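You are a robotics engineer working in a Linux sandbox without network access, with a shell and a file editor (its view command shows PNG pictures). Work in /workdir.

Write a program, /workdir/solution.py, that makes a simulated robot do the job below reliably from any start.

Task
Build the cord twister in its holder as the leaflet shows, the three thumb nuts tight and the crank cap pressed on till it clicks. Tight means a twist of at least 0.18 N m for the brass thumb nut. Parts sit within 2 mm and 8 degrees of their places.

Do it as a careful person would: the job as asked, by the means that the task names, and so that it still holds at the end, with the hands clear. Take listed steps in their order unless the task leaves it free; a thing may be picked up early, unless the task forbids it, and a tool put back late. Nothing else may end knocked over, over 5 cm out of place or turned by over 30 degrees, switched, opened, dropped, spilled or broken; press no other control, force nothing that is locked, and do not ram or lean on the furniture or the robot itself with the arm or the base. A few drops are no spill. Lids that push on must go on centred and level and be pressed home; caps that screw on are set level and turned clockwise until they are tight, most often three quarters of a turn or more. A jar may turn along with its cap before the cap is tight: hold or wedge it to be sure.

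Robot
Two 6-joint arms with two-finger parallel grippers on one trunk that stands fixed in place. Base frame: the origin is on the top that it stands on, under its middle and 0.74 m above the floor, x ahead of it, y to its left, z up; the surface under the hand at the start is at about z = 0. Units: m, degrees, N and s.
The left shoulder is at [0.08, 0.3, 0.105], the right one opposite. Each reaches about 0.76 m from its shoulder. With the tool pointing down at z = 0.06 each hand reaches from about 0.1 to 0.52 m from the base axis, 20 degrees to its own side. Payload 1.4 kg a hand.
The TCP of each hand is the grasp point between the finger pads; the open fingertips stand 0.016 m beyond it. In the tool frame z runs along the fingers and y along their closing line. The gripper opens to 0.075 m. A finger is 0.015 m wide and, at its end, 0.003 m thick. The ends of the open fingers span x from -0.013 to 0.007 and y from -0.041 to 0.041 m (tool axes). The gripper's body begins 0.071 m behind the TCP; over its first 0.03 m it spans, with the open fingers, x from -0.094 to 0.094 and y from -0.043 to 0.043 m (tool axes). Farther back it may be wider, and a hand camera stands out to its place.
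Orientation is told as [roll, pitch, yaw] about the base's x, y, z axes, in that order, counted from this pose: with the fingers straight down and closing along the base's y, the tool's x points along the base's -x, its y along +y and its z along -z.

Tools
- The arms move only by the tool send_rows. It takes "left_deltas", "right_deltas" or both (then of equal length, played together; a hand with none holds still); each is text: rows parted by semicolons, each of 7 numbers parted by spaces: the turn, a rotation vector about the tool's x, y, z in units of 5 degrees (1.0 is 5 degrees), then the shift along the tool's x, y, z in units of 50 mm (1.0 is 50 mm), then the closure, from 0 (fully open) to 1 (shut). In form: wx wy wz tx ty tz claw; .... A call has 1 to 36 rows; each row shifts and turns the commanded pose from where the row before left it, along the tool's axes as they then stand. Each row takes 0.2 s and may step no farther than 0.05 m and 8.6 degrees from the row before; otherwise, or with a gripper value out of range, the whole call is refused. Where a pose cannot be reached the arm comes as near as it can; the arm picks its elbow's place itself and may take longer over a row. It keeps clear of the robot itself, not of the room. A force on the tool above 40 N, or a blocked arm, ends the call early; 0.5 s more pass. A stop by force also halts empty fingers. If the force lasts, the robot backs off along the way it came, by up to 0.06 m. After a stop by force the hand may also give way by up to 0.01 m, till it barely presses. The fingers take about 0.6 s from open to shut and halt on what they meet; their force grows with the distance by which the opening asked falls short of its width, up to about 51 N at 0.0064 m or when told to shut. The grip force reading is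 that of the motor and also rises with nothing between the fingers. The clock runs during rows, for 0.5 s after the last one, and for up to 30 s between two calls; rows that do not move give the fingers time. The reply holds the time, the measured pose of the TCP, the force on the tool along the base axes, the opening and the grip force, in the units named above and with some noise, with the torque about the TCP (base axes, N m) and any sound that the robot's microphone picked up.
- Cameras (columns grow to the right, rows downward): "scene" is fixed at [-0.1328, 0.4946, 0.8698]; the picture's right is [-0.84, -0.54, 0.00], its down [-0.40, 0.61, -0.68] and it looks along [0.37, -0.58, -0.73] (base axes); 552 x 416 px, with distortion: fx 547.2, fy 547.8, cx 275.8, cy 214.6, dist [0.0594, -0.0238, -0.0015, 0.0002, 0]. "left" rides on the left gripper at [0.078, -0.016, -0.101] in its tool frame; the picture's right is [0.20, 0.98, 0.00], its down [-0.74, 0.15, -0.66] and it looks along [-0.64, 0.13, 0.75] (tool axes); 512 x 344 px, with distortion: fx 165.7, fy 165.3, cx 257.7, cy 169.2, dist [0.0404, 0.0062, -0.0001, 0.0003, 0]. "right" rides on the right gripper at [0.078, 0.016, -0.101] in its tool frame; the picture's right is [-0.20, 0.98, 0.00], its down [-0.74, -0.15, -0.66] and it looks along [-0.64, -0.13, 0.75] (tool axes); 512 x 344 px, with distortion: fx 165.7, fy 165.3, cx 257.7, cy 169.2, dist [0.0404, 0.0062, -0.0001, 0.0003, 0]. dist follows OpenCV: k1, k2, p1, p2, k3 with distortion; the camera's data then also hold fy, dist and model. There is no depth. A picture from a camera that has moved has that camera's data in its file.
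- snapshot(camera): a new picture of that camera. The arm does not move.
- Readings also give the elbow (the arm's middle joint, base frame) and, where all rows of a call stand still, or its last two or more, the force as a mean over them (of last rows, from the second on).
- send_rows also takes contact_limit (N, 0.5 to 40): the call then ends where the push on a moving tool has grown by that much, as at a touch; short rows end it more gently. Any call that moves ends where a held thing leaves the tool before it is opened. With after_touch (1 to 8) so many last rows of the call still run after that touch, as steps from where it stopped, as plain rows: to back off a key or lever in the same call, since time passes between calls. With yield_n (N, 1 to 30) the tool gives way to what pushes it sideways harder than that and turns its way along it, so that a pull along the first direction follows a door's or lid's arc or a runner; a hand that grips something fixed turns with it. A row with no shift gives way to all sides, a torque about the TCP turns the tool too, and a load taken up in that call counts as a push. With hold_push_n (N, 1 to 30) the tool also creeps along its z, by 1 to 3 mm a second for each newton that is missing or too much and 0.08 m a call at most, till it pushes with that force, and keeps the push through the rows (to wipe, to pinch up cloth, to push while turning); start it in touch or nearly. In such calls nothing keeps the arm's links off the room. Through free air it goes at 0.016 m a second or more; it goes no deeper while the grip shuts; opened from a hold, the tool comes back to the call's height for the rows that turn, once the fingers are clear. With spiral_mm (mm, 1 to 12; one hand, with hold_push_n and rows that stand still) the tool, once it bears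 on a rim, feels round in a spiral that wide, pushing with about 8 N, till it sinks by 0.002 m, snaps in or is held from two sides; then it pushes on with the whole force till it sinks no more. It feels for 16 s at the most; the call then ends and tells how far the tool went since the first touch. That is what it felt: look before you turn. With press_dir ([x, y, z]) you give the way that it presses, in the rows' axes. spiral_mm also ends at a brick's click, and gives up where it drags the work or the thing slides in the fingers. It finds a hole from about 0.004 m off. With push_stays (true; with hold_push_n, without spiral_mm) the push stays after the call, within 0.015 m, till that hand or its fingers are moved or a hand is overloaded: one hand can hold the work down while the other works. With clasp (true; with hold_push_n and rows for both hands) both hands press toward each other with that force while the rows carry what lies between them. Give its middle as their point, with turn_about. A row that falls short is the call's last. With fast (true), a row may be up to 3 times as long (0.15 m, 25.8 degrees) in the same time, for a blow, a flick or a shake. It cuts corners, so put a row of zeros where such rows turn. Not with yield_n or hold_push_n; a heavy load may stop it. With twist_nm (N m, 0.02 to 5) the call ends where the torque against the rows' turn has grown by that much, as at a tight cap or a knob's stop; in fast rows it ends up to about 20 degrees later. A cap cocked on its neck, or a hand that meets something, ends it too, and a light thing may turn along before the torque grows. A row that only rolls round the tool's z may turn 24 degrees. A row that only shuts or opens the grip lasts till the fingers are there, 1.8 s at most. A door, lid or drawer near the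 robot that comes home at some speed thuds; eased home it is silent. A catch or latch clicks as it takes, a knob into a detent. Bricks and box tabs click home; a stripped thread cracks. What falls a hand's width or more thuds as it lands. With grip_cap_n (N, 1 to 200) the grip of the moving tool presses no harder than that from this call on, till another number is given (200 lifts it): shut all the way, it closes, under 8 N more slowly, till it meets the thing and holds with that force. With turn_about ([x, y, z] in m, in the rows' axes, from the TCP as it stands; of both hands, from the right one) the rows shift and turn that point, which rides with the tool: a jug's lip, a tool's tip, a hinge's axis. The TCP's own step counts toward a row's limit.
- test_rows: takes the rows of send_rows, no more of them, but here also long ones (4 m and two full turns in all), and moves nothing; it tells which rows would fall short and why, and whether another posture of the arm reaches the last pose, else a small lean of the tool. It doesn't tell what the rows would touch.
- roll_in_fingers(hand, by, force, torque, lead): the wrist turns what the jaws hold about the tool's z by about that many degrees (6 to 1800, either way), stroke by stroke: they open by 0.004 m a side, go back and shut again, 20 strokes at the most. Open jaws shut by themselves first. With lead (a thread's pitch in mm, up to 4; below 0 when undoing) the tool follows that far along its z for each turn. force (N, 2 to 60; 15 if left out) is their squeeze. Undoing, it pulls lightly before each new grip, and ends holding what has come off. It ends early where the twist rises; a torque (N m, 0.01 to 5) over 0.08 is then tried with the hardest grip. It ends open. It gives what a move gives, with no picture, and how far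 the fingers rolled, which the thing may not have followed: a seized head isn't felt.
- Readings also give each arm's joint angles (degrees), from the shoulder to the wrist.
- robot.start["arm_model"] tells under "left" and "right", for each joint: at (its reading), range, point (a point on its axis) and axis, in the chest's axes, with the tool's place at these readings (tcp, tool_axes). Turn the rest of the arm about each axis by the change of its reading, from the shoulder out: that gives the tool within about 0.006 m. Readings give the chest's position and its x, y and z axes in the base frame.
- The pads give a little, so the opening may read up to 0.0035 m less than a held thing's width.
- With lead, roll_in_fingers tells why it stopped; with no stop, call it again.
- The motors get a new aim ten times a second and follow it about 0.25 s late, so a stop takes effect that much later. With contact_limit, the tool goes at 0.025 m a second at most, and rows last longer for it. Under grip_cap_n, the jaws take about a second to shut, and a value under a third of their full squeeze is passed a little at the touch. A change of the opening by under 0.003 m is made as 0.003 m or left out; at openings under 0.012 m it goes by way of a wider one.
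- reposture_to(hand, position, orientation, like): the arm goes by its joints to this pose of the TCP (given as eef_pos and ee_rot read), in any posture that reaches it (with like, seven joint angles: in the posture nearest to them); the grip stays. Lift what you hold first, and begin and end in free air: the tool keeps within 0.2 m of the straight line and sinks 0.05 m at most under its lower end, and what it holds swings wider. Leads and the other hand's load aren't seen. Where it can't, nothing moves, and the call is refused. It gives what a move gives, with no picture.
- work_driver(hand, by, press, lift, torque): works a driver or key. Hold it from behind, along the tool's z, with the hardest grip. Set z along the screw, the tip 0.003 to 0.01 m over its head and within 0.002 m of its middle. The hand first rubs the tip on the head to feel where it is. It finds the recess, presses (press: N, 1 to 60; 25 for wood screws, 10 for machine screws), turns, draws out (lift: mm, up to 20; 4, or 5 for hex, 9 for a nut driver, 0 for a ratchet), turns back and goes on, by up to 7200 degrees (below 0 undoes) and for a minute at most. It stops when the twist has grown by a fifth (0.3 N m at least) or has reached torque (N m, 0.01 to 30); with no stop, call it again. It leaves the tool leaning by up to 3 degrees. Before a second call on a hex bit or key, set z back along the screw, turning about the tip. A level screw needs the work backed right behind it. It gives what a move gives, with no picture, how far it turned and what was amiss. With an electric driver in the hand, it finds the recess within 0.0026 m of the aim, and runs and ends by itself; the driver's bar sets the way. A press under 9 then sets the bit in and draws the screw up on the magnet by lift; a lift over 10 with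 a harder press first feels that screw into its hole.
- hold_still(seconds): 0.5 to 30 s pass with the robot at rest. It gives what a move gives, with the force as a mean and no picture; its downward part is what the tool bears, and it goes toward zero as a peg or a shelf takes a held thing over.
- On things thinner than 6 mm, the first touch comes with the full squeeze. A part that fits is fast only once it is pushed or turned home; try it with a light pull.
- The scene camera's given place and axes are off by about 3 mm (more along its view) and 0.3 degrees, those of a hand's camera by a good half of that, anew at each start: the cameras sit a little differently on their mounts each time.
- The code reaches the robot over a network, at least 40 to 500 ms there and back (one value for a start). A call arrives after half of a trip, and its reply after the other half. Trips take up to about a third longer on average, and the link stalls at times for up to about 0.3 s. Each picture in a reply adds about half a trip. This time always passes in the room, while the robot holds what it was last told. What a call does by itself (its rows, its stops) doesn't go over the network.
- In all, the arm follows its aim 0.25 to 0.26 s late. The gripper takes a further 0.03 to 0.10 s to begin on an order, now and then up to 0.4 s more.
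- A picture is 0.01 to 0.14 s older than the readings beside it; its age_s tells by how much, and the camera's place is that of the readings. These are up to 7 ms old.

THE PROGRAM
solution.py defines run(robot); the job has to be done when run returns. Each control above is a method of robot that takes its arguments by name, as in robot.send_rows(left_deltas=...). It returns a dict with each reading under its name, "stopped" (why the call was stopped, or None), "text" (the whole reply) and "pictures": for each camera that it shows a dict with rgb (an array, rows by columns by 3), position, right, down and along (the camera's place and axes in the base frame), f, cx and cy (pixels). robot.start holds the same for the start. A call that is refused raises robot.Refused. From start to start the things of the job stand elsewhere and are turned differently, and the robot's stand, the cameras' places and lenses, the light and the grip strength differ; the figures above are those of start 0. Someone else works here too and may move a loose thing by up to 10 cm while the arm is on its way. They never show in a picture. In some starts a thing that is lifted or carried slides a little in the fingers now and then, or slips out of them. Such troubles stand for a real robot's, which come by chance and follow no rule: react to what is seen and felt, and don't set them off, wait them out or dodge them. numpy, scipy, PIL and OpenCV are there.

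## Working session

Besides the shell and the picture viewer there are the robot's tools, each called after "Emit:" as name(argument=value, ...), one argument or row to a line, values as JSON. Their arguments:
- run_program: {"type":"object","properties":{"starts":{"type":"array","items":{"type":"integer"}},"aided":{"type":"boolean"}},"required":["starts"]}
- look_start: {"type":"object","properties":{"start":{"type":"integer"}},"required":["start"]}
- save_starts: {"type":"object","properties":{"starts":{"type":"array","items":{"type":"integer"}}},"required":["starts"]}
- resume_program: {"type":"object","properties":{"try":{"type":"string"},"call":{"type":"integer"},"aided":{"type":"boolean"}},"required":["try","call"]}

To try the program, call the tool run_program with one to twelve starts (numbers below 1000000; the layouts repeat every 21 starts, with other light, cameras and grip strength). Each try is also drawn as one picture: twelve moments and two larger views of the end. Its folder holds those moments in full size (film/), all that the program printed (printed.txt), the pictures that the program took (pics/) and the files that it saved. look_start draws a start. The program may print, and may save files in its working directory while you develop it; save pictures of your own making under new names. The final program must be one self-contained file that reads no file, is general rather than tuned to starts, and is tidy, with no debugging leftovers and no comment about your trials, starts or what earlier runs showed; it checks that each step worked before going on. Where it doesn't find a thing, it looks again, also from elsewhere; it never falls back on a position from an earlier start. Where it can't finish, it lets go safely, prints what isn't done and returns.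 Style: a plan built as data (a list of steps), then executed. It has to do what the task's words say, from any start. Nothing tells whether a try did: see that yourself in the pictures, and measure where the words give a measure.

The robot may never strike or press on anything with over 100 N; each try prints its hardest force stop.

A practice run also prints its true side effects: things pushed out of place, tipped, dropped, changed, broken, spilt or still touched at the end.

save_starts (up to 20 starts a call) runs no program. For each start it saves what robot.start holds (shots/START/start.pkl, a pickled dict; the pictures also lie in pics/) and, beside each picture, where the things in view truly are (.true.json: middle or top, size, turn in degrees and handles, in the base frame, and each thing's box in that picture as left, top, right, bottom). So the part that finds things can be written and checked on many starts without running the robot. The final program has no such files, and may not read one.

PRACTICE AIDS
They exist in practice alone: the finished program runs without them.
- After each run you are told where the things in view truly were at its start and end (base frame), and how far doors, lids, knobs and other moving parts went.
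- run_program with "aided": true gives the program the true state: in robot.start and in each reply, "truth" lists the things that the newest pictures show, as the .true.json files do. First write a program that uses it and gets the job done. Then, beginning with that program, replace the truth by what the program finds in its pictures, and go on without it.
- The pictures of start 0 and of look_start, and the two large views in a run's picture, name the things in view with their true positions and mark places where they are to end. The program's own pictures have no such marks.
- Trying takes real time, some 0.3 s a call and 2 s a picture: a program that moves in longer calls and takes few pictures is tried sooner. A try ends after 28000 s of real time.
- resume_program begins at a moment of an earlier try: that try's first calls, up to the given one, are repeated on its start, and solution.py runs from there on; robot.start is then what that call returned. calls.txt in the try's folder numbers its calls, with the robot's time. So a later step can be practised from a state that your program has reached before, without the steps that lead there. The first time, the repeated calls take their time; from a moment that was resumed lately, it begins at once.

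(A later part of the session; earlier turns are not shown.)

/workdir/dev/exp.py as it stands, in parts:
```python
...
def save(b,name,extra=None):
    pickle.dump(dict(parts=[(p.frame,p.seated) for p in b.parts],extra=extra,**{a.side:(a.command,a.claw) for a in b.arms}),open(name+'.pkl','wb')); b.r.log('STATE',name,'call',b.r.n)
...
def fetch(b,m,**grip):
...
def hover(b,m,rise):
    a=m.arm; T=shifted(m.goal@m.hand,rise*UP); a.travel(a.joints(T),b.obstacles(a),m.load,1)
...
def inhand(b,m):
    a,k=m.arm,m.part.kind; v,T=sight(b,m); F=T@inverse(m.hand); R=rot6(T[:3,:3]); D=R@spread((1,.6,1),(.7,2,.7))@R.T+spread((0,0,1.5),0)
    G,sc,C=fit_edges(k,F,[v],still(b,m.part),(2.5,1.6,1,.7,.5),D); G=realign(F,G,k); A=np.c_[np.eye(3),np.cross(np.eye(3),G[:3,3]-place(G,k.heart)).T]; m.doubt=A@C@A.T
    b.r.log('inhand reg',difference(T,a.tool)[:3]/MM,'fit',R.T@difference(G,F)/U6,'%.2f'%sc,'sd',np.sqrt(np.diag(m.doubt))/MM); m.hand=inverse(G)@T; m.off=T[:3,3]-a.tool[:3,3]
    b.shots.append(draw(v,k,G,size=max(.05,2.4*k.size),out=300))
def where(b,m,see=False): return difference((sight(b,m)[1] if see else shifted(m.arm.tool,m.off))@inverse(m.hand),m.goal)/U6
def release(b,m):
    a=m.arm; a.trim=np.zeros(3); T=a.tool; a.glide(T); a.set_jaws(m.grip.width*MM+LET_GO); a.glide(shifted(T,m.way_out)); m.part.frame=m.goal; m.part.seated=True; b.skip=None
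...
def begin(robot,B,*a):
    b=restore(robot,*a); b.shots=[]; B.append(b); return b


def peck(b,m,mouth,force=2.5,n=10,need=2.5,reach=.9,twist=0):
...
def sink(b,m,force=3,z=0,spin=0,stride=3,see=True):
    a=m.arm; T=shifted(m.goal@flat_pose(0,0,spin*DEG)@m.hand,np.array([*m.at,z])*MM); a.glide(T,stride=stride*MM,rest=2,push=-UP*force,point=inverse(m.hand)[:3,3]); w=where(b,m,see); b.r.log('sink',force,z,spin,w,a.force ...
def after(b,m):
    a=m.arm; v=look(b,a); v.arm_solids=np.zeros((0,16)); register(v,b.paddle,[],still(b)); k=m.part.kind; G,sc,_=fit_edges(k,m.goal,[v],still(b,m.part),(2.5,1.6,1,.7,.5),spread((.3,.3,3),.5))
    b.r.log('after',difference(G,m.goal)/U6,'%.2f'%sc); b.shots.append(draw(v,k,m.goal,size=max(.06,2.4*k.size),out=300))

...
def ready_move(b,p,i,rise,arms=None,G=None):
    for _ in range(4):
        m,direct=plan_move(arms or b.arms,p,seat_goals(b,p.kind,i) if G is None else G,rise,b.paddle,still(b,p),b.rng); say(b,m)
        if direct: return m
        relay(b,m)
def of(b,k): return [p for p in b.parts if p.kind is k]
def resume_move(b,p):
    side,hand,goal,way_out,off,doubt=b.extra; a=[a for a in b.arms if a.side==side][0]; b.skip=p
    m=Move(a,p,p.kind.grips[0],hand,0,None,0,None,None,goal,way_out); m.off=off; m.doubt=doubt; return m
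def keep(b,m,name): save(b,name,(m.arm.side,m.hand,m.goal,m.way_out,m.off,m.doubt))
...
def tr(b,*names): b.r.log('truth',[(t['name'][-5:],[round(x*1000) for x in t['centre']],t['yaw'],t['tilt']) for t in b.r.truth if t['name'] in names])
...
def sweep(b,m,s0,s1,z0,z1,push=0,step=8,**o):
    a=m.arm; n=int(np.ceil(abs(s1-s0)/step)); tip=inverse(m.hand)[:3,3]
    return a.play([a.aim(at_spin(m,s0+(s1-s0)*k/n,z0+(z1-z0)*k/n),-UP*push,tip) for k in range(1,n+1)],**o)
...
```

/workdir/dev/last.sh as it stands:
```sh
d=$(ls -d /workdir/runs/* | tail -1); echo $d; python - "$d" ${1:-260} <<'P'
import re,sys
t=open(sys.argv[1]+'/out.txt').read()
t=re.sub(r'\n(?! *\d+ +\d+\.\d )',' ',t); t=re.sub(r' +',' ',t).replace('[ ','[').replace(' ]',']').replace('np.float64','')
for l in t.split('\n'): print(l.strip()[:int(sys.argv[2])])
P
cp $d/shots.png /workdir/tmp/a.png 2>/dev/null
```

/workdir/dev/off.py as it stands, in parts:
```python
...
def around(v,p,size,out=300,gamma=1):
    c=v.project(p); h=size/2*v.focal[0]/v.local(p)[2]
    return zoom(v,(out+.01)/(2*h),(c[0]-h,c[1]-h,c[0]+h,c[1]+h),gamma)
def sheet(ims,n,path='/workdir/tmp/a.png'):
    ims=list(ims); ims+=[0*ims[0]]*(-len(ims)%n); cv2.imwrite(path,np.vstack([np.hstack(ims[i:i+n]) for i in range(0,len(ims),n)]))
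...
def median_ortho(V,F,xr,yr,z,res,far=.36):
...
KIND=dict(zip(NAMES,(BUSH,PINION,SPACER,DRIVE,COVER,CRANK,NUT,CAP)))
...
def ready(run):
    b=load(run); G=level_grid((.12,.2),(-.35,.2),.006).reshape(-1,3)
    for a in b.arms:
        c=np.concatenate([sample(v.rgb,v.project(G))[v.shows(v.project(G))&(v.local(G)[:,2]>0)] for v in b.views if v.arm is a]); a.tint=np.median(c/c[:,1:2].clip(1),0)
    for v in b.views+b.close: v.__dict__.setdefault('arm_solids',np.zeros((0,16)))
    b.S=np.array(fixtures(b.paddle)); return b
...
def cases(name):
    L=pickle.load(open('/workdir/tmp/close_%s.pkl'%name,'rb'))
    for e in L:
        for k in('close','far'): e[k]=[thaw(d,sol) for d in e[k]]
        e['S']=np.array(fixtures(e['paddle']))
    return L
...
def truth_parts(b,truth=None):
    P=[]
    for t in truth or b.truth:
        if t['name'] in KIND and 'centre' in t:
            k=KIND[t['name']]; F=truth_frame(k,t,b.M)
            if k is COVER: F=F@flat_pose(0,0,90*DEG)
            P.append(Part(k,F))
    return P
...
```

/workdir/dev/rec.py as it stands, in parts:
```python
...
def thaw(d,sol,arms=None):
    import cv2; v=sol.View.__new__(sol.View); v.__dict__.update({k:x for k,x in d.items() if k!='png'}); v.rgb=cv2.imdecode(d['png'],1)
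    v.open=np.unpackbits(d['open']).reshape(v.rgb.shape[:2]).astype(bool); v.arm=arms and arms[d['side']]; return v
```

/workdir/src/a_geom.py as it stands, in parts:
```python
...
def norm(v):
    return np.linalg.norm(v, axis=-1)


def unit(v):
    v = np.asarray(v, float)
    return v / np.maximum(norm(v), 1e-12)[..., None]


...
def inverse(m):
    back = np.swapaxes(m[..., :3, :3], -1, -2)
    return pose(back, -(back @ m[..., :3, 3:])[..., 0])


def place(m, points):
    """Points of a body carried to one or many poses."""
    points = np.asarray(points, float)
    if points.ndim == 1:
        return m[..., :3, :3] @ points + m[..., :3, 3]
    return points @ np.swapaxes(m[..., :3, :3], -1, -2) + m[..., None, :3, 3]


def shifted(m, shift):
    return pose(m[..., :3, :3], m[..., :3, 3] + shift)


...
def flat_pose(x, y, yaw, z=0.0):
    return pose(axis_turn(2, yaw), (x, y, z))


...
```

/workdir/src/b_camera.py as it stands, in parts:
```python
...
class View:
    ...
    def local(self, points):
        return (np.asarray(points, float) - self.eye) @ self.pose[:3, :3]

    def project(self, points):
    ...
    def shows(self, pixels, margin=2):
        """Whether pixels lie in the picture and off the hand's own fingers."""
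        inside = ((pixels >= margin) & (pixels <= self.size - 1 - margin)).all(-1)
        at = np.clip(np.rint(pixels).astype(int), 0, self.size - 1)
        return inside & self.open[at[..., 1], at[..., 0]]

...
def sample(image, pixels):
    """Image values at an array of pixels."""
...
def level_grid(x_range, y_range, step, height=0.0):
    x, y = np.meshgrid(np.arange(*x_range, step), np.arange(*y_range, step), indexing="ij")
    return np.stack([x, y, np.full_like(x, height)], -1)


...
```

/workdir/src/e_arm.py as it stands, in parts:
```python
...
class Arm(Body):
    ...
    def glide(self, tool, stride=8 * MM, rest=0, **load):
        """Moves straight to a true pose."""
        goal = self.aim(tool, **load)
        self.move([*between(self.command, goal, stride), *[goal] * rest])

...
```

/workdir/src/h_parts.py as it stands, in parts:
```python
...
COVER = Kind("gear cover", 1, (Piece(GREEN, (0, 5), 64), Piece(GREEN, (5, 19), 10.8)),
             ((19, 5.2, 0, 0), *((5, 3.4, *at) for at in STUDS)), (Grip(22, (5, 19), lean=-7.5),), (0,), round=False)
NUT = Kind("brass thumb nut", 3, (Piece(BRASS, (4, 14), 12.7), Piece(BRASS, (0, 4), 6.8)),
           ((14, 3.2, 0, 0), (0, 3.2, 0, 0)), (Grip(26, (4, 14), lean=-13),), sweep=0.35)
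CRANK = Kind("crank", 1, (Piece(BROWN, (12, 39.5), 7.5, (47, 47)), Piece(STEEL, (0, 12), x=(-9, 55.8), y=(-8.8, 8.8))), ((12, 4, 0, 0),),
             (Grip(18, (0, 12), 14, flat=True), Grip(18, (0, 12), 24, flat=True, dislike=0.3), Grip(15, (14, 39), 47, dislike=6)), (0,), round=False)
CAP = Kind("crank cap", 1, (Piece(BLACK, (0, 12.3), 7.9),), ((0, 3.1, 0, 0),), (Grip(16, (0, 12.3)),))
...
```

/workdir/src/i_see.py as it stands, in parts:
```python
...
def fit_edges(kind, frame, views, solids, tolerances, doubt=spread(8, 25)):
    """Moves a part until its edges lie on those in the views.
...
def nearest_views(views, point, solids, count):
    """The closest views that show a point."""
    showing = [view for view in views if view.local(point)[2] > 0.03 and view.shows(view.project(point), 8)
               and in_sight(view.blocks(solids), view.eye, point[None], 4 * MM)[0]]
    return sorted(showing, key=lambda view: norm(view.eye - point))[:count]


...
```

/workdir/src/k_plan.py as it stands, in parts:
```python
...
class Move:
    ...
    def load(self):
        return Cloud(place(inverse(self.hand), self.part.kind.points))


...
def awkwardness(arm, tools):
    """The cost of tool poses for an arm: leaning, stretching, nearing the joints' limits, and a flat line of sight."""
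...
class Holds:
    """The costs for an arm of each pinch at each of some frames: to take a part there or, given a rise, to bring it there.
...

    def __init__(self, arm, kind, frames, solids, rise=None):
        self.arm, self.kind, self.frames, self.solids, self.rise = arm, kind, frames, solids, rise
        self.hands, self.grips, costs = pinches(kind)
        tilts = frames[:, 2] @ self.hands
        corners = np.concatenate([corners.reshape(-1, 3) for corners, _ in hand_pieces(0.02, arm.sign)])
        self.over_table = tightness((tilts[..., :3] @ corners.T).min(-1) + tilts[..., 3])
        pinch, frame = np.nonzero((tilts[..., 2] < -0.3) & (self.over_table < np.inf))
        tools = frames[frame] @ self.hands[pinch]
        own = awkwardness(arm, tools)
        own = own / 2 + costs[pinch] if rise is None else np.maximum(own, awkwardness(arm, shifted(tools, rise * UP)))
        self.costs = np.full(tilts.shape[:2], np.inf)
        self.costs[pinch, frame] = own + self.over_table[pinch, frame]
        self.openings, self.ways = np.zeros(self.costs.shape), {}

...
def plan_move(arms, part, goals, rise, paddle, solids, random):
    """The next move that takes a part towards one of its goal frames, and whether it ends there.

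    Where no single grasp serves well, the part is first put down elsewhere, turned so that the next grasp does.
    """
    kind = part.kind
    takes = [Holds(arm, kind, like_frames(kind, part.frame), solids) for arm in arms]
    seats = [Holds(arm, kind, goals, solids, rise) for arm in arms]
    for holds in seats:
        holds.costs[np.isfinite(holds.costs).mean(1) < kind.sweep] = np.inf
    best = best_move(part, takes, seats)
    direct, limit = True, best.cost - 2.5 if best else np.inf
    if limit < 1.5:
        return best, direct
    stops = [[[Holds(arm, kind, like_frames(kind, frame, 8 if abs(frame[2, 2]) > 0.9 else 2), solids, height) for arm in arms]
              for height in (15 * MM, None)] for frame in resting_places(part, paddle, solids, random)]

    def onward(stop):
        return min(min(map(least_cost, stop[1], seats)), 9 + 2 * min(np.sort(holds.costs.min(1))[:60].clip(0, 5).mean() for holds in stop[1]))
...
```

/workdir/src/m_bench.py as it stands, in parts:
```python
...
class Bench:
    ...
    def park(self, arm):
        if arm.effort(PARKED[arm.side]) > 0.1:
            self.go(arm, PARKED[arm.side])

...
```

```bash
cd /workdir; export OMP_NUM_THREADS=1 OPENBLAS_NUM_THREADS=1; ls tmp/close_*; cat > tmp/t33.py <<'E'
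import sys;sys.path.insert(0,'dev')
from exp import *
ims=[]
for run in ('008_start2','008_start3','008_start9','007_start4','008_start13','007_start0','008_start10','008_start11','008_start12','008_start14','007_start7'):
    b=ready('runs/'+run)
    for p in truth_parts(b):
        if p.kind is CRANK:
            W=[v for v in nearest_views(b.views+b.close,p.heart,b.S,30) if unit(v.eye-p.heart)[2]>.85][:1]
            for v in W:
                F,sc,_=fit_edges(CRANK,p.frame,nearest_views(b.views+b.close,p.heart,b.S,5),b.S,(2.5,1.6,1,.6))
                P=place(F,level_grid((-.016,.016),(-.016,.016),.00016,.012)); ims.append((norm(v.eye-p.heart),sample(v.rgb,v.project(P))[...,::-1].astype(np.uint8)))
ims.sort(key=lambda x:x[0]); print([round(x[0],2) for x in ims]); ims=[x[1] for x in ims[:6]]
b=ready('runs/008_start2'); A={a.side:a for a in b.arms}
for run in ('032','033','034'):
  V=[thaw(d,sol,A) for d in pickle.load(open('runs/%s_start2/pics.pkl'%run,'rb'))]; p=place(b.paddle,.118*UP); V=[v for v in V if v.local(p)[2]>.03 and v.shows(v.project(p)) and norm(v.eye-p)<.17]
  for v in V[:4]: ims.append(around(v,p,.04,200)[0])
sheet([cv2.resize(i,(200,200)) for i in ims[:12]],6)
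E
python tmp/t33.py
```

```text
tmp/close_bush.pkl
tmp/close_cap.pkl
tmp/close_cover.pkl
tmp/close_crank.pkl
tmp/close_gear.pkl
tmp/close_nut.pkl
tmp/close_spacer.pkl
tmp/close_spindle.pkl
[np.float64(0.11), np.float64(0.12), np.float64(0.12), np.float64(0.2), np.float64(0.22), np.float64(0.23), np.float64(0.24), np.float64(0.24), np.float64(0.25), np.float64(0.26), np.float64(0.28)]
```

View /workdir/tmp/a.png

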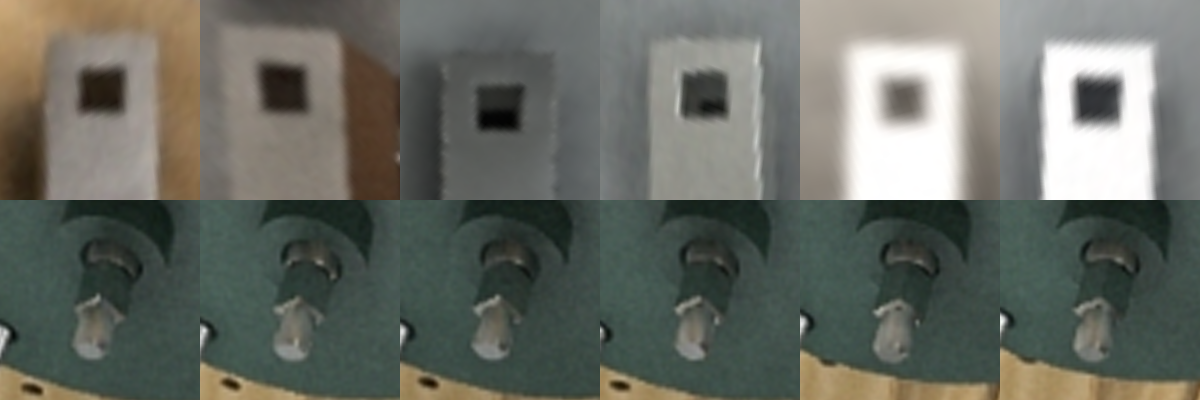

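```bash
cd /workdir; python - <<'E'
s=open('src/k_plan.py').read()
s=s.replace("""    for holds in seats:
        holds.costs[np.isfinite(holds.costs).mean(1) < kind.sweep] = np.inf
""","")
s=s.replace("def __init__(self, arm, kind, frames, solids, rise=None):","def __init__(self, arm, kind, frames, solids, rise=None, sweep=0):")
s=s.replace("""        self.costs = np.full(tilts.shape[:2], np.inf)
""","""        for angle in np.linspace(0, sweep, 5)[1:] if sweep else ():
            own = np.maximum(own, awkwardness(arm, shifted(frames[frame] @ flat_pose(0, 0, angle) @ self.hands[pinch], rise * UP)))
        self.costs = np.full(tilts.shape[:2], np.inf)
""")
s=s.replace("seats = [Holds(arm, kind, goals, solids, rise) for arm in arms]","seats = [Holds(arm, kind, goals, solids, rise, kind.sweep * DEG) for arm in arms]")
open('src/k_plan.py','w').write(s)
s=open('src/h_parts.py').read()
s=s.replace("sweep=0.35","sweep=135").replace("(0,), round=False)\nCAP","(0,), round=False, sweep=100)\nCAP")
open('src/h_parts.py','w').write(s)
E
cat > solution.py <<'E'
import sys;sys.path.insert(0,'/workdir/dev')
from exp import *
@main
def run(robot,B):
    b=begin(robot,B,'008_start2','031_start2/s5.pkl'); log=b.r.log; p=of(b,CRANK)[0]
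    m=ready_move(b,p,0,28*MM,G=b.paddle@flat_pose(0,0,-90*DEG,.110)[None]); a=m.arm; g=m.goal; m.goal=g@flat_pose(0,0,100*DEG)
    fetch(b,m); hover(b,m,32*MM); inhand(b,m); tr(b,'twister crank','drive gear'); keep(b,m,'s6a')
    if not peck(b,m,21): return
    z=sink(b,m,2,11)[2]; tr(b,'twister crank','drive gear'); m.goal=g; b.shots.append(around(b.pics[-1],place(b.paddle,.12*UP),.1,300)[0])
    for s in range(100,0,-20):
        sweep(b,m,s,s-20,z,z,3,step=3); w=where(b,m,True); log(s-20,w); tr(b,'twister crank','drive gear')
    sink(b,m,2,0); sink(b,m,4,0); release(b,m); after(b,m); tr(b,'twister crank','drive gear'); b.park(a); save(b,'s6')
    p=of(b,CAP)[0]; m=ready_move(b,p,0,16*MM); a=m.arm; fetch(b,m); hover(b,m,20*MM); inhand(b,m); tr(b,'crank cap'); keep(b,m,'s7a')
E
```

```text
(no output)
```

Emit:
resume_program(
  try="031_start2",
  call=377,
  aided=true,
)

```text
start 2: the program ran to its end; ended at 650 s after 62 calls; force stops 0; side effects: tw cap is still touched; picture: runs/037_start2/film.png
truly, at the start (base frame, m): brass bush middle [0.32, 0.146, 0.012], turned -113.0 degrees; pinion spindle middle [0.448, 0.11, 0.018], turned 29.0 degrees; spacer middle [0.476, -0.025, 0.014], turned -23.0 degrees; brass bush middle [0.199, 0.054, 0.008], turned -68.0 degrees; pinion spindle middle [0.152, 0.237, 0.014], turned -67.0 degrees; spacer middle [0.313, -0.284, 0.022], turned 8.0 degrees; brass bush middle [0.099, 0.155, 0.008], turned 28.0 degrees; pinion spindle middle [0.187, 0.14, 0.01], turned -103.0 degrees; spacer middle [0.176, -0.072, 0.014], turned -165.0 degrees; drive gear middle [0.506, 0.25, 0.04], turned -95.0 degrees; gear cover middle [0.443, -0.25, 0.018], turned -90.0 degrees; twister crank middle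 [0.504, -0.114, 0.02], turned 99.0 degrees; brass thumb nut middle [0.121, -0.048, 0.007], turned -10.0 degrees; brass thumb nut middle [0.172, -0.198, 0.007], turned -43.0 degrees; brass thumb nut middle [0.307, -0.161, 0.009], turned 93.0 degrees; crank cap middle [0.329, -0.235, 0.015], turned 168.0 degrees
truly, at the end (base frame, m): drive gear middle [0.347, -0.056, 0.091], turned 180.0 degrees; gear cover middle [0.347, -0.056, 0.096], turned -90.0 degrees; twister crank middle [0.347, -0.081, 0.128], turned -90.0 degrees; brass thumb nut middle [0.121, -0.048, 0.007], turned -10.0 degrees; brass thumb nut middle [0.172, -0.198, 0.007], turned -43.0 degrees; brass thumb nut middle [0.307, -0.161, 0.009], turned 93.0 degrees; crank cap middle [0.345, -0.056, 0.149], turned -60.0 degrees; twister paddle middle [0.316, -0.055, 0.078], turned -90.0 degrees; spindle board middle [0.374, 0.13, 0.022], turned -89.0 degrees; black thumb nut middle [0.268, 0.326, 0.015], turned -90.0 degrees; die bridge middle [0.368, 0.382, 0.022], turned 0.0 degrees; cover board middle [0.37, -0.25, 0.01], turned -90.0 degrees; black thumb nut middle [0.338, 0.326, 0.015], turned -90.0 degrees; bridge board middle [0.368, 0.355, 0.009], turned -90.0 degrees; twister leaflet middle [0.634, -0.023, 0.133], turned -90.0 degrees; braiding die middle [0.424, 0.326, 0.02], turned -90.0 degrees
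truly, parts that move: flat box lid flap turns from 90 (shut) to 0 (open) degrees: 0 at the start, 0 to 0 on the way, 0 at the end; flat box left lid wing turns from 90 (shut) to 0 (open) degrees: 0 at the start, 0 to 0 on the way, 0 at the end; flat box lid turns from 90 (shut) to 0 (open) degrees: 0 at the start, 0 to 0 on the way, 0 at the end; flat box right lid wing turns from 90 (shut) to 0 (open) degrees: 0 at the start, 0 to 0 on the way, 0 at the end; flat box left back ear turns from 90 (shut) to 0 (open) degrees: 0 at the start, 0 to 0 on the way, 0 at the end; flat box back wall turns from 90 (shut) to 0 (open) degrees: -0 at the start, -0 to -0 on the way, -0 at the end
```

```bash
cd /workdir; sh dev/last.sh 200
```

```text
/workdir/runs/037_start2
0 0.0 MOVE crank right 0.2 grip 18 [-12.31 0. 22.72] leans 7 7 camx -0.1 [140.93 100.4 0.]
2 559.0 refit crank [0.02 0.99 0.12 -0.2 0.08 -0.22] 0.48
8 565.0 grip [1.01 0.13 0.44 0.2 -0.3 0.14] open 16.8 54.4 after [0.63 -0.02 0.75 0.05 0.08 0.19]
16 580.5 laid [-2.9 -3.51 -0.2 0.34 -0.6 -0.06] 0.48
16 580.5 MOVE crank left 3.9 grip 18 [26.78 -0. 7.39] leans 29 29 camx -0.5 [338. -56. 110.]
19 592.4 refit crank [-0.19 0.07 -0.17 0.07 -0.12 0.33] 0.31
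23 596.8 grip [-0.44 -0.23 0. -0.17 0.18 -0.37] open 16.8 53.7 after [-0.32 -0.43 0.07 -0.22 0.06 -0.33]
26 601.9 inhand reg [-0.74 -0.21 -0.14] fit [-0.97 -0.09 -0.11 0.05 -0.59 -0.05] 0.42 sd [0.94 0.25 0.57]
26 601.9 truth [(' gear', [347, -56, 91], -130.0, 0), ('crank', [366, -53, 161], 9.0, 1)]
26 601.9 STATE s6a call 26
28 603.2 hover [-4.61 -1.7 -3.44 -0.09 0.2 -0.45]
30 606.1 peck 0 [0.1 -0.1 -0.01] [-1.07 1.21 -6.54 1.01 1. -0.33] [-0.3 1.8 -1.3]
32 608.0 sink 2 11 0 [-0.25 0.22 12.5 -0.16 0.16 -0.22] [4.2 -8.4 6.] 0.0
32 608.0 truth [(' gear', [347, -55, 91], -130.0, 0), ('crank', [370, -51, 142], 9.0, 1)]
34 610.2 80 [0.48 0.24 12.52 0.21 0.03 80.19]
34 610.2 truth [(' gear', [347, -56, 91], -130.0, 0), ('crank', [371, -59, 142], -10.0, 1)]
36 612.5 60 [1.13 -0.07 12.46 0.16 0.13 60.02]
36 612.5 truth [(' gear', [347, -55, 91], -131.0, 0), ('crank', [369, -67, 142], -30.0, 1)]
38 614.8 40 [-0.21 0.83 2.18 1.55 0.91 40.04]
38 614.8 truth [(' gear', [347, -54, 91], -140.0, 1), ('crank', [362, -72, 131], -51.0, 3)]
40 617.1 20 [0.17 0.8 2.31 1.48 0.59 19.99]
40 617.1 truth [(' gear', [347, -54, 91], -159.0, 1), ('crank', [356, -76, 131], -70.0, 2)]
42 619.4 0 [-0.58 0.81 2.66 1.26 0.87 -0.55]
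42 619.4 truth [(' gear', [347, -54, 91], -180.0, 2), ('crank', [347, -78, 132], -91.0, 3)]
44 621.2 sink 2 0 0 [-0.01 0.27 0.44 0.14 0.27 -0.6] [0.2 -2.9 2.2] 0.02
46 623.3 sink 4 0 0 [-0.24 -0.17 0.35 -0.42 0.1 -0.66] [0.9 -2.3 5.4] -0.01
50 627.3 after [-0.41 0.11 1.34 0.65 -0.09 -0.22] 0.34
50 627.3 truth [(' gear', [347, -56, 91], 180.0, 1), ('crank', [347, -81, 128], -90.0, 5)]
51 632.4 STATE s6 call 51
51 632.4 MOVE crank cap right 0.2 grip 16 [-3.18 -0. 20.88] leans 14 14 camx 0.3 [338. -56. 122.]
53 636.4 refit crank cap [-1.24 0.72 -0.01 0. -0.01 -0.] 0.76
59 642.4 grip [1.09 0.36 0.3 -0.16 -0.08 0.02] open 15.0 54.5 after [1.17 0.06 0.1 -0.16 -0.08 -0.08]
62 649.5 inhand reg [0.28 0.7 0.54] fit [0.72 -0.02 0.97 0. 0.25 0.] 0.17 sd [0.61 0.64 1.7]
62 649.5 truth [('k cap', [345, -56, 149], -60.0, 0)]
62 649.5 STATE s7a call 62
```

View /workdir/tmp/a.png

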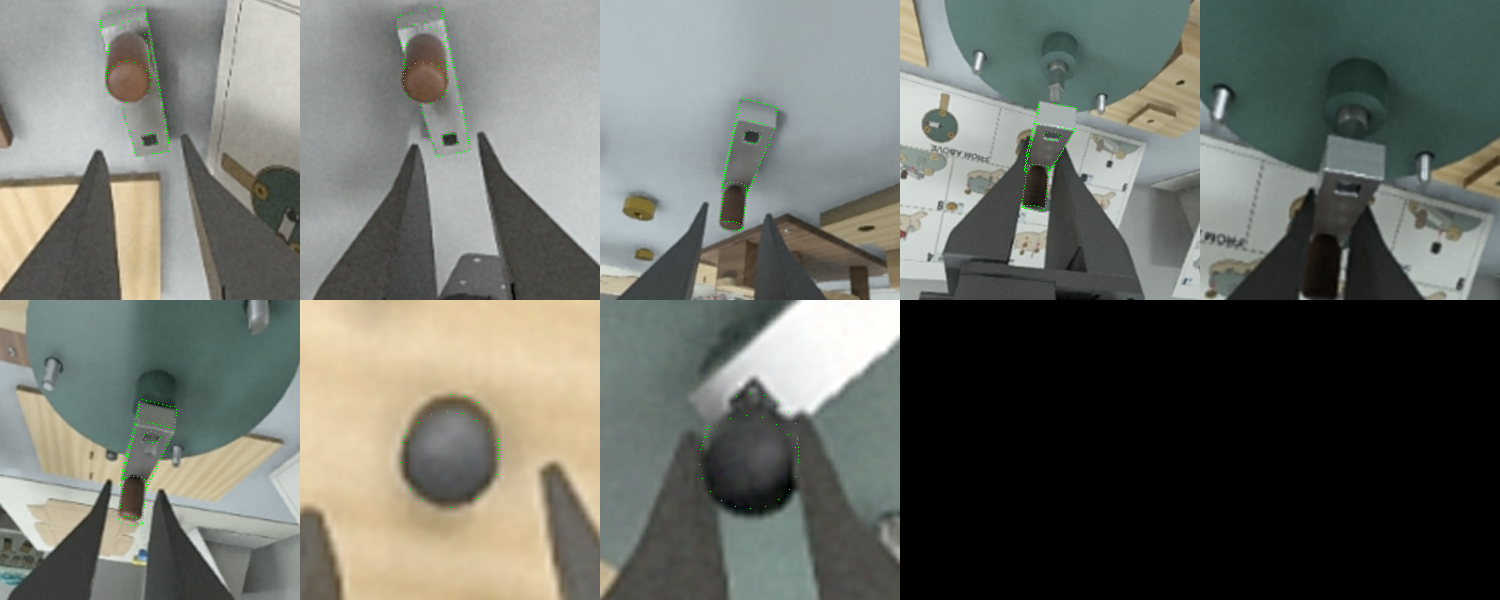

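```bash
cd /workdir; cat > solution.py <<'E'
import sys;sys.path.insert(0,'/workdir/dev')
from exp import *
@main
def run(robot,B):
    b=begin(robot,B,'008_start2','037_start2/s7a.pkl'); log=b.r.log; p=of(b,CAP)[0]; m=resume_move(b,p); a=m.arm
    ok=peck(b,m,9,n=5); tr(b,'crank cap'); m.at=np.zeros(2)
    for f in (2,4,6,9,12,16,20,25):
        w=sink(b,m,f,3 if f<5 else 0); tr(b,'crank cap','twister crank')
        if 'click' in a.reply['text']: break
    a.glide(a.tool); release(b,m); after(b,m); b.park(a); b.r.snapshot(camera='scene'); tr(b,'crank cap','twister crank','drive gear')
E
```

```text
(no output)
```

Emit:
resume_program(
  try="037_start2",
  call=439,
  aided=true,
)

```text
start 2: the program ran to its end; ended at 697 s after 35 calls; force stops 0; side effects: none; picture: runs/038_start2/film.png
truly, at the start (base frame, m): brass bush middle [0.32, 0.146, 0.012], turned -113.0 degrees; pinion spindle middle [0.448, 0.11, 0.018], turned 29.0 degrees; spacer middle [0.476, -0.025, 0.014], turned -23.0 degrees; brass bush middle [0.199, 0.054, 0.008], turned -68.0 degrees; pinion spindle middle [0.152, 0.237, 0.014], turned -67.0 degrees; spacer middle [0.313, -0.284, 0.022], turned 8.0 degrees; brass bush middle [0.099, 0.155, 0.008], turned 28.0 degrees; pinion spindle middle [0.187, 0.14, 0.01], turned -103.0 degrees; spacer middle [0.176, -0.072, 0.014], turned -165.0 degrees; drive gear middle [0.506, 0.25, 0.04], turned -95.0 degrees; gear cover middle [0.443, -0.25, 0.018], turned -90.0 degrees; twister crank middle [0.504, -0.114, 0.02], turned 99.0 degrees; brass thumb nut middle [0.121, -0.048, 0.007], turned -10.0 degrees; brass thumb nut middle [0.172, -0.198, 0.007], turned -43.0 degrees; brass thumb nut middle [0.307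, -0.161, 0.009], turned 93.0 degrees; crank cap middle [0.329, -0.235, 0.015], turned 168.0 degrees
truly, at the end (base frame, m): gear cover middle [0.347, -0.055, 0.096], turned -90.0 degrees; twister crank middle [0.347, -0.08, 0.129], turned -90.0 degrees; brass thumb nut middle [0.121, -0.048, 0.007], turned -10.0 degrees; brass thumb nut middle [0.172, -0.198, 0.007], turned -43.0 degrees; brass thumb nut middle [0.307, -0.161, 0.009], turned 93.0 degrees; crank cap middle [0.347, -0.056, 0.13], turned -60.0 degrees; flat box lid flap middle [0.29, -0.464, 0.002], turned to 0.0 degrees (shut 90.0, open 0.0); black thumb nut middle [0.268, 0.326, 0.015], turned -90.0 degrees; flat box left lid wing middle [0.186, -0.549, 0.002], turned to 0.0 degrees (shut 90.0, open 0.0); die bridge middle [0.368, 0.382, 0.022], turned 0.0 degrees; flat box lid middle [0.29, -0.551, 0.002], turned to 0.0 degrees (shut 90.0, open 0.0); black thumb nut middle [0.338, 0.326, 0.015], turned -90.0 degrees; bridge board middle [0.368, 0.355, 0.009], turned -90.0 degrees; flat box right lid wing middle [0.394, -0.549, 0.002], turned to 0.0 degrees (shut 90.0, open 0.0); flat box left back ear middle [0.176, -0.644, 0.002], turned to 0.0 degrees (shut 90.0, open 0.0); flat box back wall middle [0.29, -0.643, 0.002], turned to -0.0 degrees (shut 90.0, open 0.0)
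truly, parts that move: flat box lid flap turns from 90 (shut) to 0 (open) degrees: 0 at the start, 0 to 0 on the way, 0 at the end; flat box left lid wing turns from 90 (shut) to 0 (open) degrees: 0 at the start, 0 to 0 on the way, 0 at the end; flat box lid turns from 90 (shut) to 0 (open) degrees: 0 at the start, 0 to 0 on the way, 0 at the end; flat box right lid wing turns from 90 (shut) to 0 (open) degrees: 0 at the start, 0 to 0 on the way, 0 at the end; flat box left back ear turns from 90 (shut) to 0 (open) degrees: 0 at the start, 0 to 0 on the way, 0 at the end; flat box back wall turns from 90 (shut) to 0 (open) degrees: -0 at the start, -0 to -0 on the way, -0 at the end
```

```bash
cd /workdir; sh dev/last.sh 200
```

```text
/workdir/runs/038_start2
2 651.2 hover [-1.69 -1.49 -2.46 -0.29 0.23 0.17]
4 654.0 peck 0 [-0.03 -0.16 -0.01] [-1.23 0.05 -0.21 0.08 0.27 0.17] [0.9 0.2 2.6]
6 657.3 peck 1 [0.06 -0.06 -0.18] [-0.4 0.95 -0.24 0.08 0.14 0.28] [2.1 1.8 2.7]
8 660.6 peck 2 [0.29 -0.32 -0.18] [0.27 1.06 -0.43 0.19 0.03 0.43] [-0.2 -0.4 3.9]
10 663.9 peck 3 [0.11 -0.69 -0.22] [0.04 0.24 -0.19 0.26 -0.03 0.48] [0.8 0.9 3.6]
12 667.3 peck 4 [0.24 -0.8 -0.21] [-0.32 -0.82 -4.5 -0.15 0.76 0.25] [0.5 0.9 -0.1]
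12 667.3 truth [('k cap', [346, -56, 134], -60.0, 1)]
14 668.9 sink 2 3 0 [0.68 -0.16 1.28 0.09 0.56 0.25] [0.6 0.5 2.5] 0.03
14 668.9 truth [('crank', [347, -79, 129], -90.0, 4), ('k cap', [347, -55, 131], -60.0, 1)]
16 670.8 sink 4 3 0 [1.11 -0.41 1.05 0.18 0.33 0.16] [1.2 0.9 4.6] 0.01
16 670.8 truth [('crank', [347, -79, 129], -90.0, 4), ('k cap', [347, -55, 130], -60.0, 0)]
18 672.8 sink 6 0 0 [1.23 -0.78 0.79 0.49 0.15 -0.02] [1.1 0.7 5.] 0.0
18 672.8 truth [('crank', [347, -79, 129], -90.0, 4), ('k cap', [347, -55, 130], -60.0, 0)]
19 675.0 ! send_rows {} None ['heard: snap']
20 675.0 sink 9 0 0 [1.51 -0.73 -0.27 0.5 0.24 -0.09] [1. -0.8 9.] -0.01
20 675.0 truth [('crank', [347, -79, 129], -91.0, 2), ('k cap', [347, -55, 129], -60.0, 0)]
22 677.0 sink 12 0 0 [1.65 -0.74 -0.45 0.51 0.35 -0.03] [0.7 -0.2 11.4] -0.05
22 677.0 truth [('crank', [347, -79, 129], -91.0, 2), ('k cap', [347, -55, 129], -60.0, 0)]
24 679.3 sink 16 0 0 [1.67 -0.74 -0.48 0.42 0.43 -0.11] [-0.4 -0.9 14.9] 0.01
24 679.3 truth [('crank', [347, -79, 129], -91.0, 2), ('k cap', [347, -55, 129], -60.0, 0)]
26 681.5 sink 20 0 0 [1.74 -0.75 -0.53 0.35 0.59 -0.13] [0.7 0.3 18.8] -0.02
26 681.5 truth [('crank', [347, -79, 129], -90.0, 2), ('k cap', [347, -55, 129], -60.0, 0)]
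28 684.0 sink 25 0 0 [1.46 -1.3 -3.26 0.25 0.84 -0.31] [0. -0.7 24.4] 0.07
28 684.0 truth [('crank', [347, -79, 129], -90.0, 2), ('k cap', [347, -55, 129], -60.0, 0)]
33 690.9 after [-0.72 -0.54 -1.14 -0.02 0.03 0.] 0.73
35 697.2 truth [('crank', [347, -80, 129], -90.0, 3), ('k cap', [347, -56, 130], -60.0, 1)]
```

```bash
cd /workdir
cat tmp/t21.py; cat runs/008_start2/solution.py; export OMP_NUM_THREADS=1 OPENBLAS_NUM_THREADS=1; python - <<'E'
import sys;sys.path.insert(0,'dev')
from exp import *
for n in 'bush cap cover crank gear nut spacer spindle'.split():
    L=cases(n); print(n,len(L),list(L[0].keys()),[len(e['close']) for e in L])
E
```

```text
import sys;sys.path.insert(0,'dev')
from off import *
import glob
runs=sorted(glob.glob('runs/00[78]_*'))[int(sys.argv[1])::2]
for run in runs:
    b=ready(run); t0=time.process_time()
    G=place(b.paddle,level_grid((-.29,.26),(-.35,.35),.004)); G[...,2]=floor_height(holder_solids(b.paddle)[4:5]+rack_solids(b.paddle)+tray_solids(b.paddle)[:1],G.reshape(-1,3)).reshape(G.shape[:2])
    F=find_parts(b.views,G,b.S); o=[]; used=set(); res=[]
    for t in b.truth:
        if t['name'] not in KIND: continue
        k=KIND[t['name']]; m=[(norm(centre(f[1],f[2])-t['at']),i) for i,f in enumerate(F)]; d,i=min(m)
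        if d>.012: o.append('MISS %s %s'%(k.name,(place(inverse(b.paddle),t['at'])/MM).round())); continue
        used.add(i); s,kk,fr=F[i]; tilt=np.degrees(np.arccos(fr[2,2])); e=abs(tilt-t['tilt']); e=min(e,abs(180-tilt-t['tilt'])) if k.either_way_up else e
        res.append((k.name,s,d,e,fr,t,kk.name))
        if kk is not k or d>.003 or e>12 or s<.45: o.append('%s as %s s%.2f d%.1f tilt %d/%d'%(k.name[-6:],kk.name[-6:],s,d*1000,tilt,t['tilt']))
    print(run[5:],'%.0fs'%(time.process_time()-t0),o,'FALSE',['%s %.2f %s'%(f[1].name[-6:],f[0],(place(inverse(b.paddle),f[2][:3,3])/MM).round()) for i,f in enumerate(F) if i not in used and f[0]>.3],flush=True)
    pickle.dump(res,open(run+'/found.pkl','wb'))
import sys;sys.path.insert(0,'/workdir/dev')
from off import *
def run(robot):
    r=Rec(robot); look=Arm.look
    def look2(a): v=look(a); v.truth=r.truth; v.call=r.n; return v
    Arm.look=look2
    b=Bench(r); close=[]
    try:
        m=b.survey(); r.log('paddle',b.paddle[:3,3],np.degrees(yaw_of(b.paddle)),m,time.process_time())
        T={}
        for v in b.views:
            for t in v.truth or []:
                if 'centre' in t and t['name'] in NAMES: T[(t['name'],tuple(np.round(np.array(t['centre'])/.003)))]=t
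        M=true_frame(b.paddle); base=b.fixtures[:-2]+[block(b.paddle,(-160,190),(-310,-90),(0,8))]
        sol_=lambda t:post(pose(position=place(M,t['centre'])*[1,1,0]),max(t['size'])*500,(0,t['foot_top_z'][1]*1000))
        for a in b.arms:
            done=[]
            for t in sorted(T.values(),key=lambda t:-t['tilt']):
                p=place(M,t['centre']); under=norm((p-b.paddle[:3,3])[:2])<.085
                if (t['name'] not in done or under) and (p[1]<0.03)==(a.side=='right'):
                    done.append(t['name']); vs=[]; b.fixtures=base+[sol_(u) for u in T.values()]
                    sight=np.array(base); sol.in_sight_=in_sight
                    sol.in_sight=lambda S,e,P,d: sol.in_sight_(sight,e,P,d)
                    for el in((50,85),(30,50),(12,35)):
                        try: vs.append(b.look_at(a,p,(0.08+max(t['size'])*.6,0.2),el,vs)); vs[-1].target=t
                        except Trouble as e: r.log(t['name'],e)
                    sol.in_sight=sol.in_sight_
                    close+=vs
            b.park(a)
    except Exception: r.log(traceback.format_exc()); print('FAILED')
    pickle.dump(dict(start=robot.start,errors={a.side:a.errors for a in b.arms},paddle=b.paddle,views=[freeze(v) for v in b.views],close=[freeze(v) for v in close],calls=r.calls),open('data.pkl','wb'))
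    r.log('end',time.process_time())
bush 12 ['run', 't', 'at', 'M', 'paddle', 'close', 'far', 'S'] [2, 3, 3, 3, 3, 3, 3, 3, 3, 3, 3, 3]
cap 10 ['run', 't', 'at', 'M', 'paddle', 'close', 'far', 'S'] [3, 3, 1, 3, 3, 3, 3, 3, 3, 3]
cover 11 ['run', 't', 'at', 'M', 'paddle', 'close', 'far', 'S'] [3, 3, 3, 3, 3, 3, 3, 3, 3, 3, 3]
crank 11 ['run', 't', 'at', 'M', 'paddle', 'close', 'far', 'S'] [3, 3, 2, 3, 3, 3, 3, 3, 3, 1, 3]
gear 7 ['run', 't', 'at', 'M', 'paddle', 'close', 'far', 'S'] [3, 3, 3, 3, 3, 3, 3]
nut 8 ['run', 't', 'at', 'M', 'paddle', 'close', 'far', 'S'] [3, 3, 3, 3, 3, 3, 3, 3]
spacer 14 ['run', 't', 'at', 'M', 'paddle', 'close', 'far', 'S'] [1, 3, 3, 3, 3, 3, 2, 3, 1, 3, 3, 3, 3, 3]
spindle 14 ['run', 't', 'at', 'M', 'paddle', 'close', 'far', 'S'] [1, 3, 3, 3, 3, 3, 3, 3, 3, 3, 3, 3, 3, 3]
```

```bash
cd /workdir; export OMP_NUM_THREADS=1 OPENBLAS_NUM_THREADS=1; (python tmp/t21.py 0 > tmp/o0.txt 2>&1 & python tmp/t21.py 1 > tmp/o1.txt 2>&1; wait); cat tmp/o0.txt tmp/o1.txt | sed "s/'//g;s/  */ /g;s/\. / /g;s/\.\]/]/g;s/brass thumb //g;s/ spindle//g"
```

```text
007_start0 26s [s bush as s bush s0.56 d3.4 tilt 174/0, MISS pinion [-184 295 14], pindle as pindle s0.24 d10.9 tilt 28/73, MISS spacer [ -87 -168 22], MISS pinion [-226 69 10], spacer as spacer s0.29 d5.6 tilt 26/0, cover as cover s0.38 d7.3 tilt 6/0, MISS crank [-121 47 30]] FALSE []
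007_start3 24s [MISS brass bush [-222 169 8], MISS pinion [139 75 14], spacer as nk cap s0.41 d7.1 tilt 39/90, MISS pinion [-174 325 10], s bush as s bush s0.39 d1.3 tilt 50/70, MISS pinion [-186 -149 10], crank as crank s0.24 d10.8 tilt 5/0, nk cap as nk cap s0.48 d2.1 tilt 88/0] FALSE []
007_start6 23s [MISS pinion [-195 247 14], MISS pinion [107 125 18], MISS spacer [-13 -38 24], MISS pinion [143 -44 10], cover as cover s0.48 d8.8 tilt 4/0, crank as crank s0.39 d1.2 tilt 0/0, MISS crank cap [-15 40 17]] FALSE []
008_start10 27s [s bush as s bush s0.48 d2.1 tilt 37/0, MISS pinion [-203 250 14], MISS pinion [102 95 14], MISS pinion [ 33 271 35], cover as cover s0.44 d7.8 tilt 5/0, nk cap as nk cap s0.67 d0.7 tilt 21/180] FALSE []
008_start12 27s [s bush as s bush s0.35 d2.6 tilt 44/0, MISS pinion [ 57 257 18], MISS pinion [-164 211 14], MISS pinion [ 53 127 18], MISS crank [ 45 -325 20], mb nut as mb nut s0.47 d1.2 tilt 44/0, MISS nut [ 10 -40 17]] FALSE []
008_start14 25s [pindle as nk cap s0.22 d3.4 tilt 102/96, MISS spacer [ -23 -201 22], MISS pinion [-236 -45 14], MISS pinion [-25 296 14], MISS spacer [107 -17 14], cover as cover s0.56 d3.2 tilt 1/6, crank as crank s0.31 d0.5 tilt 19/22, mb nut as s bush s0.42 d1.6 tilt 3/0, mb nut as mb nut s0.49 d2.6 tilt 58/0] FALSE [e gear 0.34 [ 70 219 14]]
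008_start3 23s [MISS pinion [139 75 14], MISS spacer [107 -10 7], MISS pinion [-186 -149 10], crank as crank s0.37 d0.5 tilt 0/0] FALSE []
007_start1 26s [MISS pinion [-194 260 14], MISS pinion [-175 -45 10], MISS pinion [-72 306 10], cover as cover s0.27 d8.9 tilt 4/4, crank as crank s0.41 d1.0 tilt 1/0, mb nut as mb nut s0.56 d3.8 tilt 4/180, nk cap as nk cap s0.35 d1.5 tilt 101/0] FALSE []
007_start4 26s [MISS pinion [-234 215 14], MISS pinion [-163 299 10], MISS pinion [-228 66 10], MISS gear cover [ 95 -195 18], crank as crank s0.24 d0.6 tilt 9/11, mb nut as mb nut s0.45 d1.0 tilt 48/0, mb nut as s bush s0.39 d1.6 tilt 7/0] FALSE []
007_start7 25s [MISS pinion [-179 121 14], pindle as nk cap s0.27 d10.1 tilt 80/90, MISS pinion [-226 -30 10], cover as cover s0.35 d10.0 tilt 7/0, mb nut as mb nut s0.47 d1.1 tilt 38/0, mb nut as s bush s0.41 d6.2 tilt 92/0, mb nut as mb nut s0.42 d1.2 tilt 85/0] FALSE []
008_start11 28s [MISS pinion [-219 223 14], s bush as s bush s0.39 d0.8 tilt 12/0, pindle as nk cap s0.39 d9.8 tilt 51/80, MISS pinion [149 -45 10], spacer as spacer s0.35 d6.4 tilt 172/0, cover as cover s0.49 d5.5 tilt 2/0, crank as crank s0.43 d5.7 tilt 0/0, MISS nut [-17 46 17], mb nut as s bush s0.35 d6.8 tilt 48/0, mb nut as mb nut s0.51 d6.0 tilt 10/0, nk cap as nk cap s0.54 d8.6 tilt 18/0, MISS spacer [-36 1 24]] FALSE [nk cap 0.31 [-265 -196 16]]
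008_start13 27s [pindle as nk cap s0.24 d9.7 tilt 39/90, spacer as spacer s0.51 d0.9 tilt 60/73, MISS pinion [-207 -98 10], spacer as spacer s0.27 d5.1 tilt 19/0, MISS pinion [107 152 18], MISS spacer [-84 30 24], MISS crank [-202 37 20], mb nut as mb nut s0.42 d5.0 tilt 86/0] FALSE []
008_start2 27s [MISS pinion [100 165 18], pindle as nk cap s0.31 d7.4 tilt 72/90, MISS spacer [ -35 -229 22], MISS pinion [-161 195 10], MISS gear cover [ 95 -195 18], MISS crank [156 -59 20], mb nut as mb nut s0.51 d2.0 tilt 58/15, nk cap as nk cap s0.38 d2.7 tilt 66/0] FALSE []
008_start9 22s [MISS pinion [ 69 249 18], MISS pinion [-198 -59 14], spacer as spacer s0.27 d4.5 tilt 3/0, s bush as s bush s0.33 d2.6 tilt 8/0, pindle as nk cap s0.32 d10.9 tilt 61/73, MISS gear cover [ 33 -204 18], MISS crank [131 -63 20], mb nut as mb nut s0.41 d3.0 tilt 46/0, mb nut as s bush s0.41 d1.5 tilt 65/0] FALSE [crank 0.39 [171 -66 15]]
```

```bash
cd /workdir; export OMP_NUM_THREADS=1 OPENBLAS_NUM_THREADS=1; cat > tmp/t34.py <<'E'
import sys,json,glob;sys.path.insert(0,'dev')
from exp import *
import collections
T=collections.defaultdict(list)
for s in range(21):
    seen={}
    for f in glob.glob('shots/%d/pics/*.true.json'%s)+glob.glob('shots/%d/*.true.json'%s):
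        d=json.load(open(f)); d=d if isinstance(d,list) else d.get('things',d)
        for t in d:
            if t['name'] in KIND and 'centre' in t: seen[(t['name'],tuple(t['centre']))]=t
    for (n,c),t in seen.items(): T[n].append((t['tilt'],round(c[2]*1000),s))
for n,L in T.items(): print(n,len(L),' '.join('%d/%d'%(a,z)+('x%d'%c if c>1 else '') for (a,z),c in sorted(collections.Counter((a,z) for a,z,s in L).items())))
E
python tmp/t34.py
```

```text
brass bush 59 0/8x49 0/12x8 8/9 70/8
pinion spindle 60 3/35 8/35 73/10x19 74/10 80/12x2 90/14x23 90/18x12 96/16
spacer 54 0/14x32 0/22x11 0/24x4 73/11 90/7x6
drive gear 20 0/40x12 0/44x6 36/34 36/38
gear cover 20 0/18x16 4/14 5/15 6/16x2
twister crank 20 0/20x14 0/28x3 0/30 11/26 22/28
brass thumb nut 56 0/7x32 0/15x2 0/17x10 14/9 15/9 22/9 43/11 45/11 46/11 49/11 50/12 51/12 54/12 180/7x2
crank cap 15 0/7x9 0/15x2 0/17 89/8 180/7x2
```

```bash
cd /workdir; export OMP_NUM_THREADS=1 OPENBLAS_NUM_THREADS=1; cat > tmp/t35.py <<'E'
import sys;sys.path.insert(0,'dev')
from exp import *
ims=[]
for run in sys.argv[1:]:
    b=ready('runs/'+run); xr,yr=(-.3,.22),(-.36,.38)
    for v in b.views: v.rgb=np.clip(v.rgb/v.white*170,0,255).astype(np.uint8)
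    im=median_ortho(b.views,b.paddle,xr,yr,.012,.001,.3); im=np.ascontiguousarray(im[...,::-1]).astype(np.uint8)
    for t in b.truth:
        if t['name'] in KIND:
            p=place(inverse(b.paddle),t['at']); cv2.putText(im,t['name'].split()[-1][:3],(int((yr[1]-p[1])*1000)+14,int((xr[1]-p[0])*1000)-14),0,.35,(255,0,0),1)
    ims.append(im)
sheet(ims,2)
E
python tmp/t35.py 007_start6 008_start11 008_start14 007_start4
```

```text
(no output)
```

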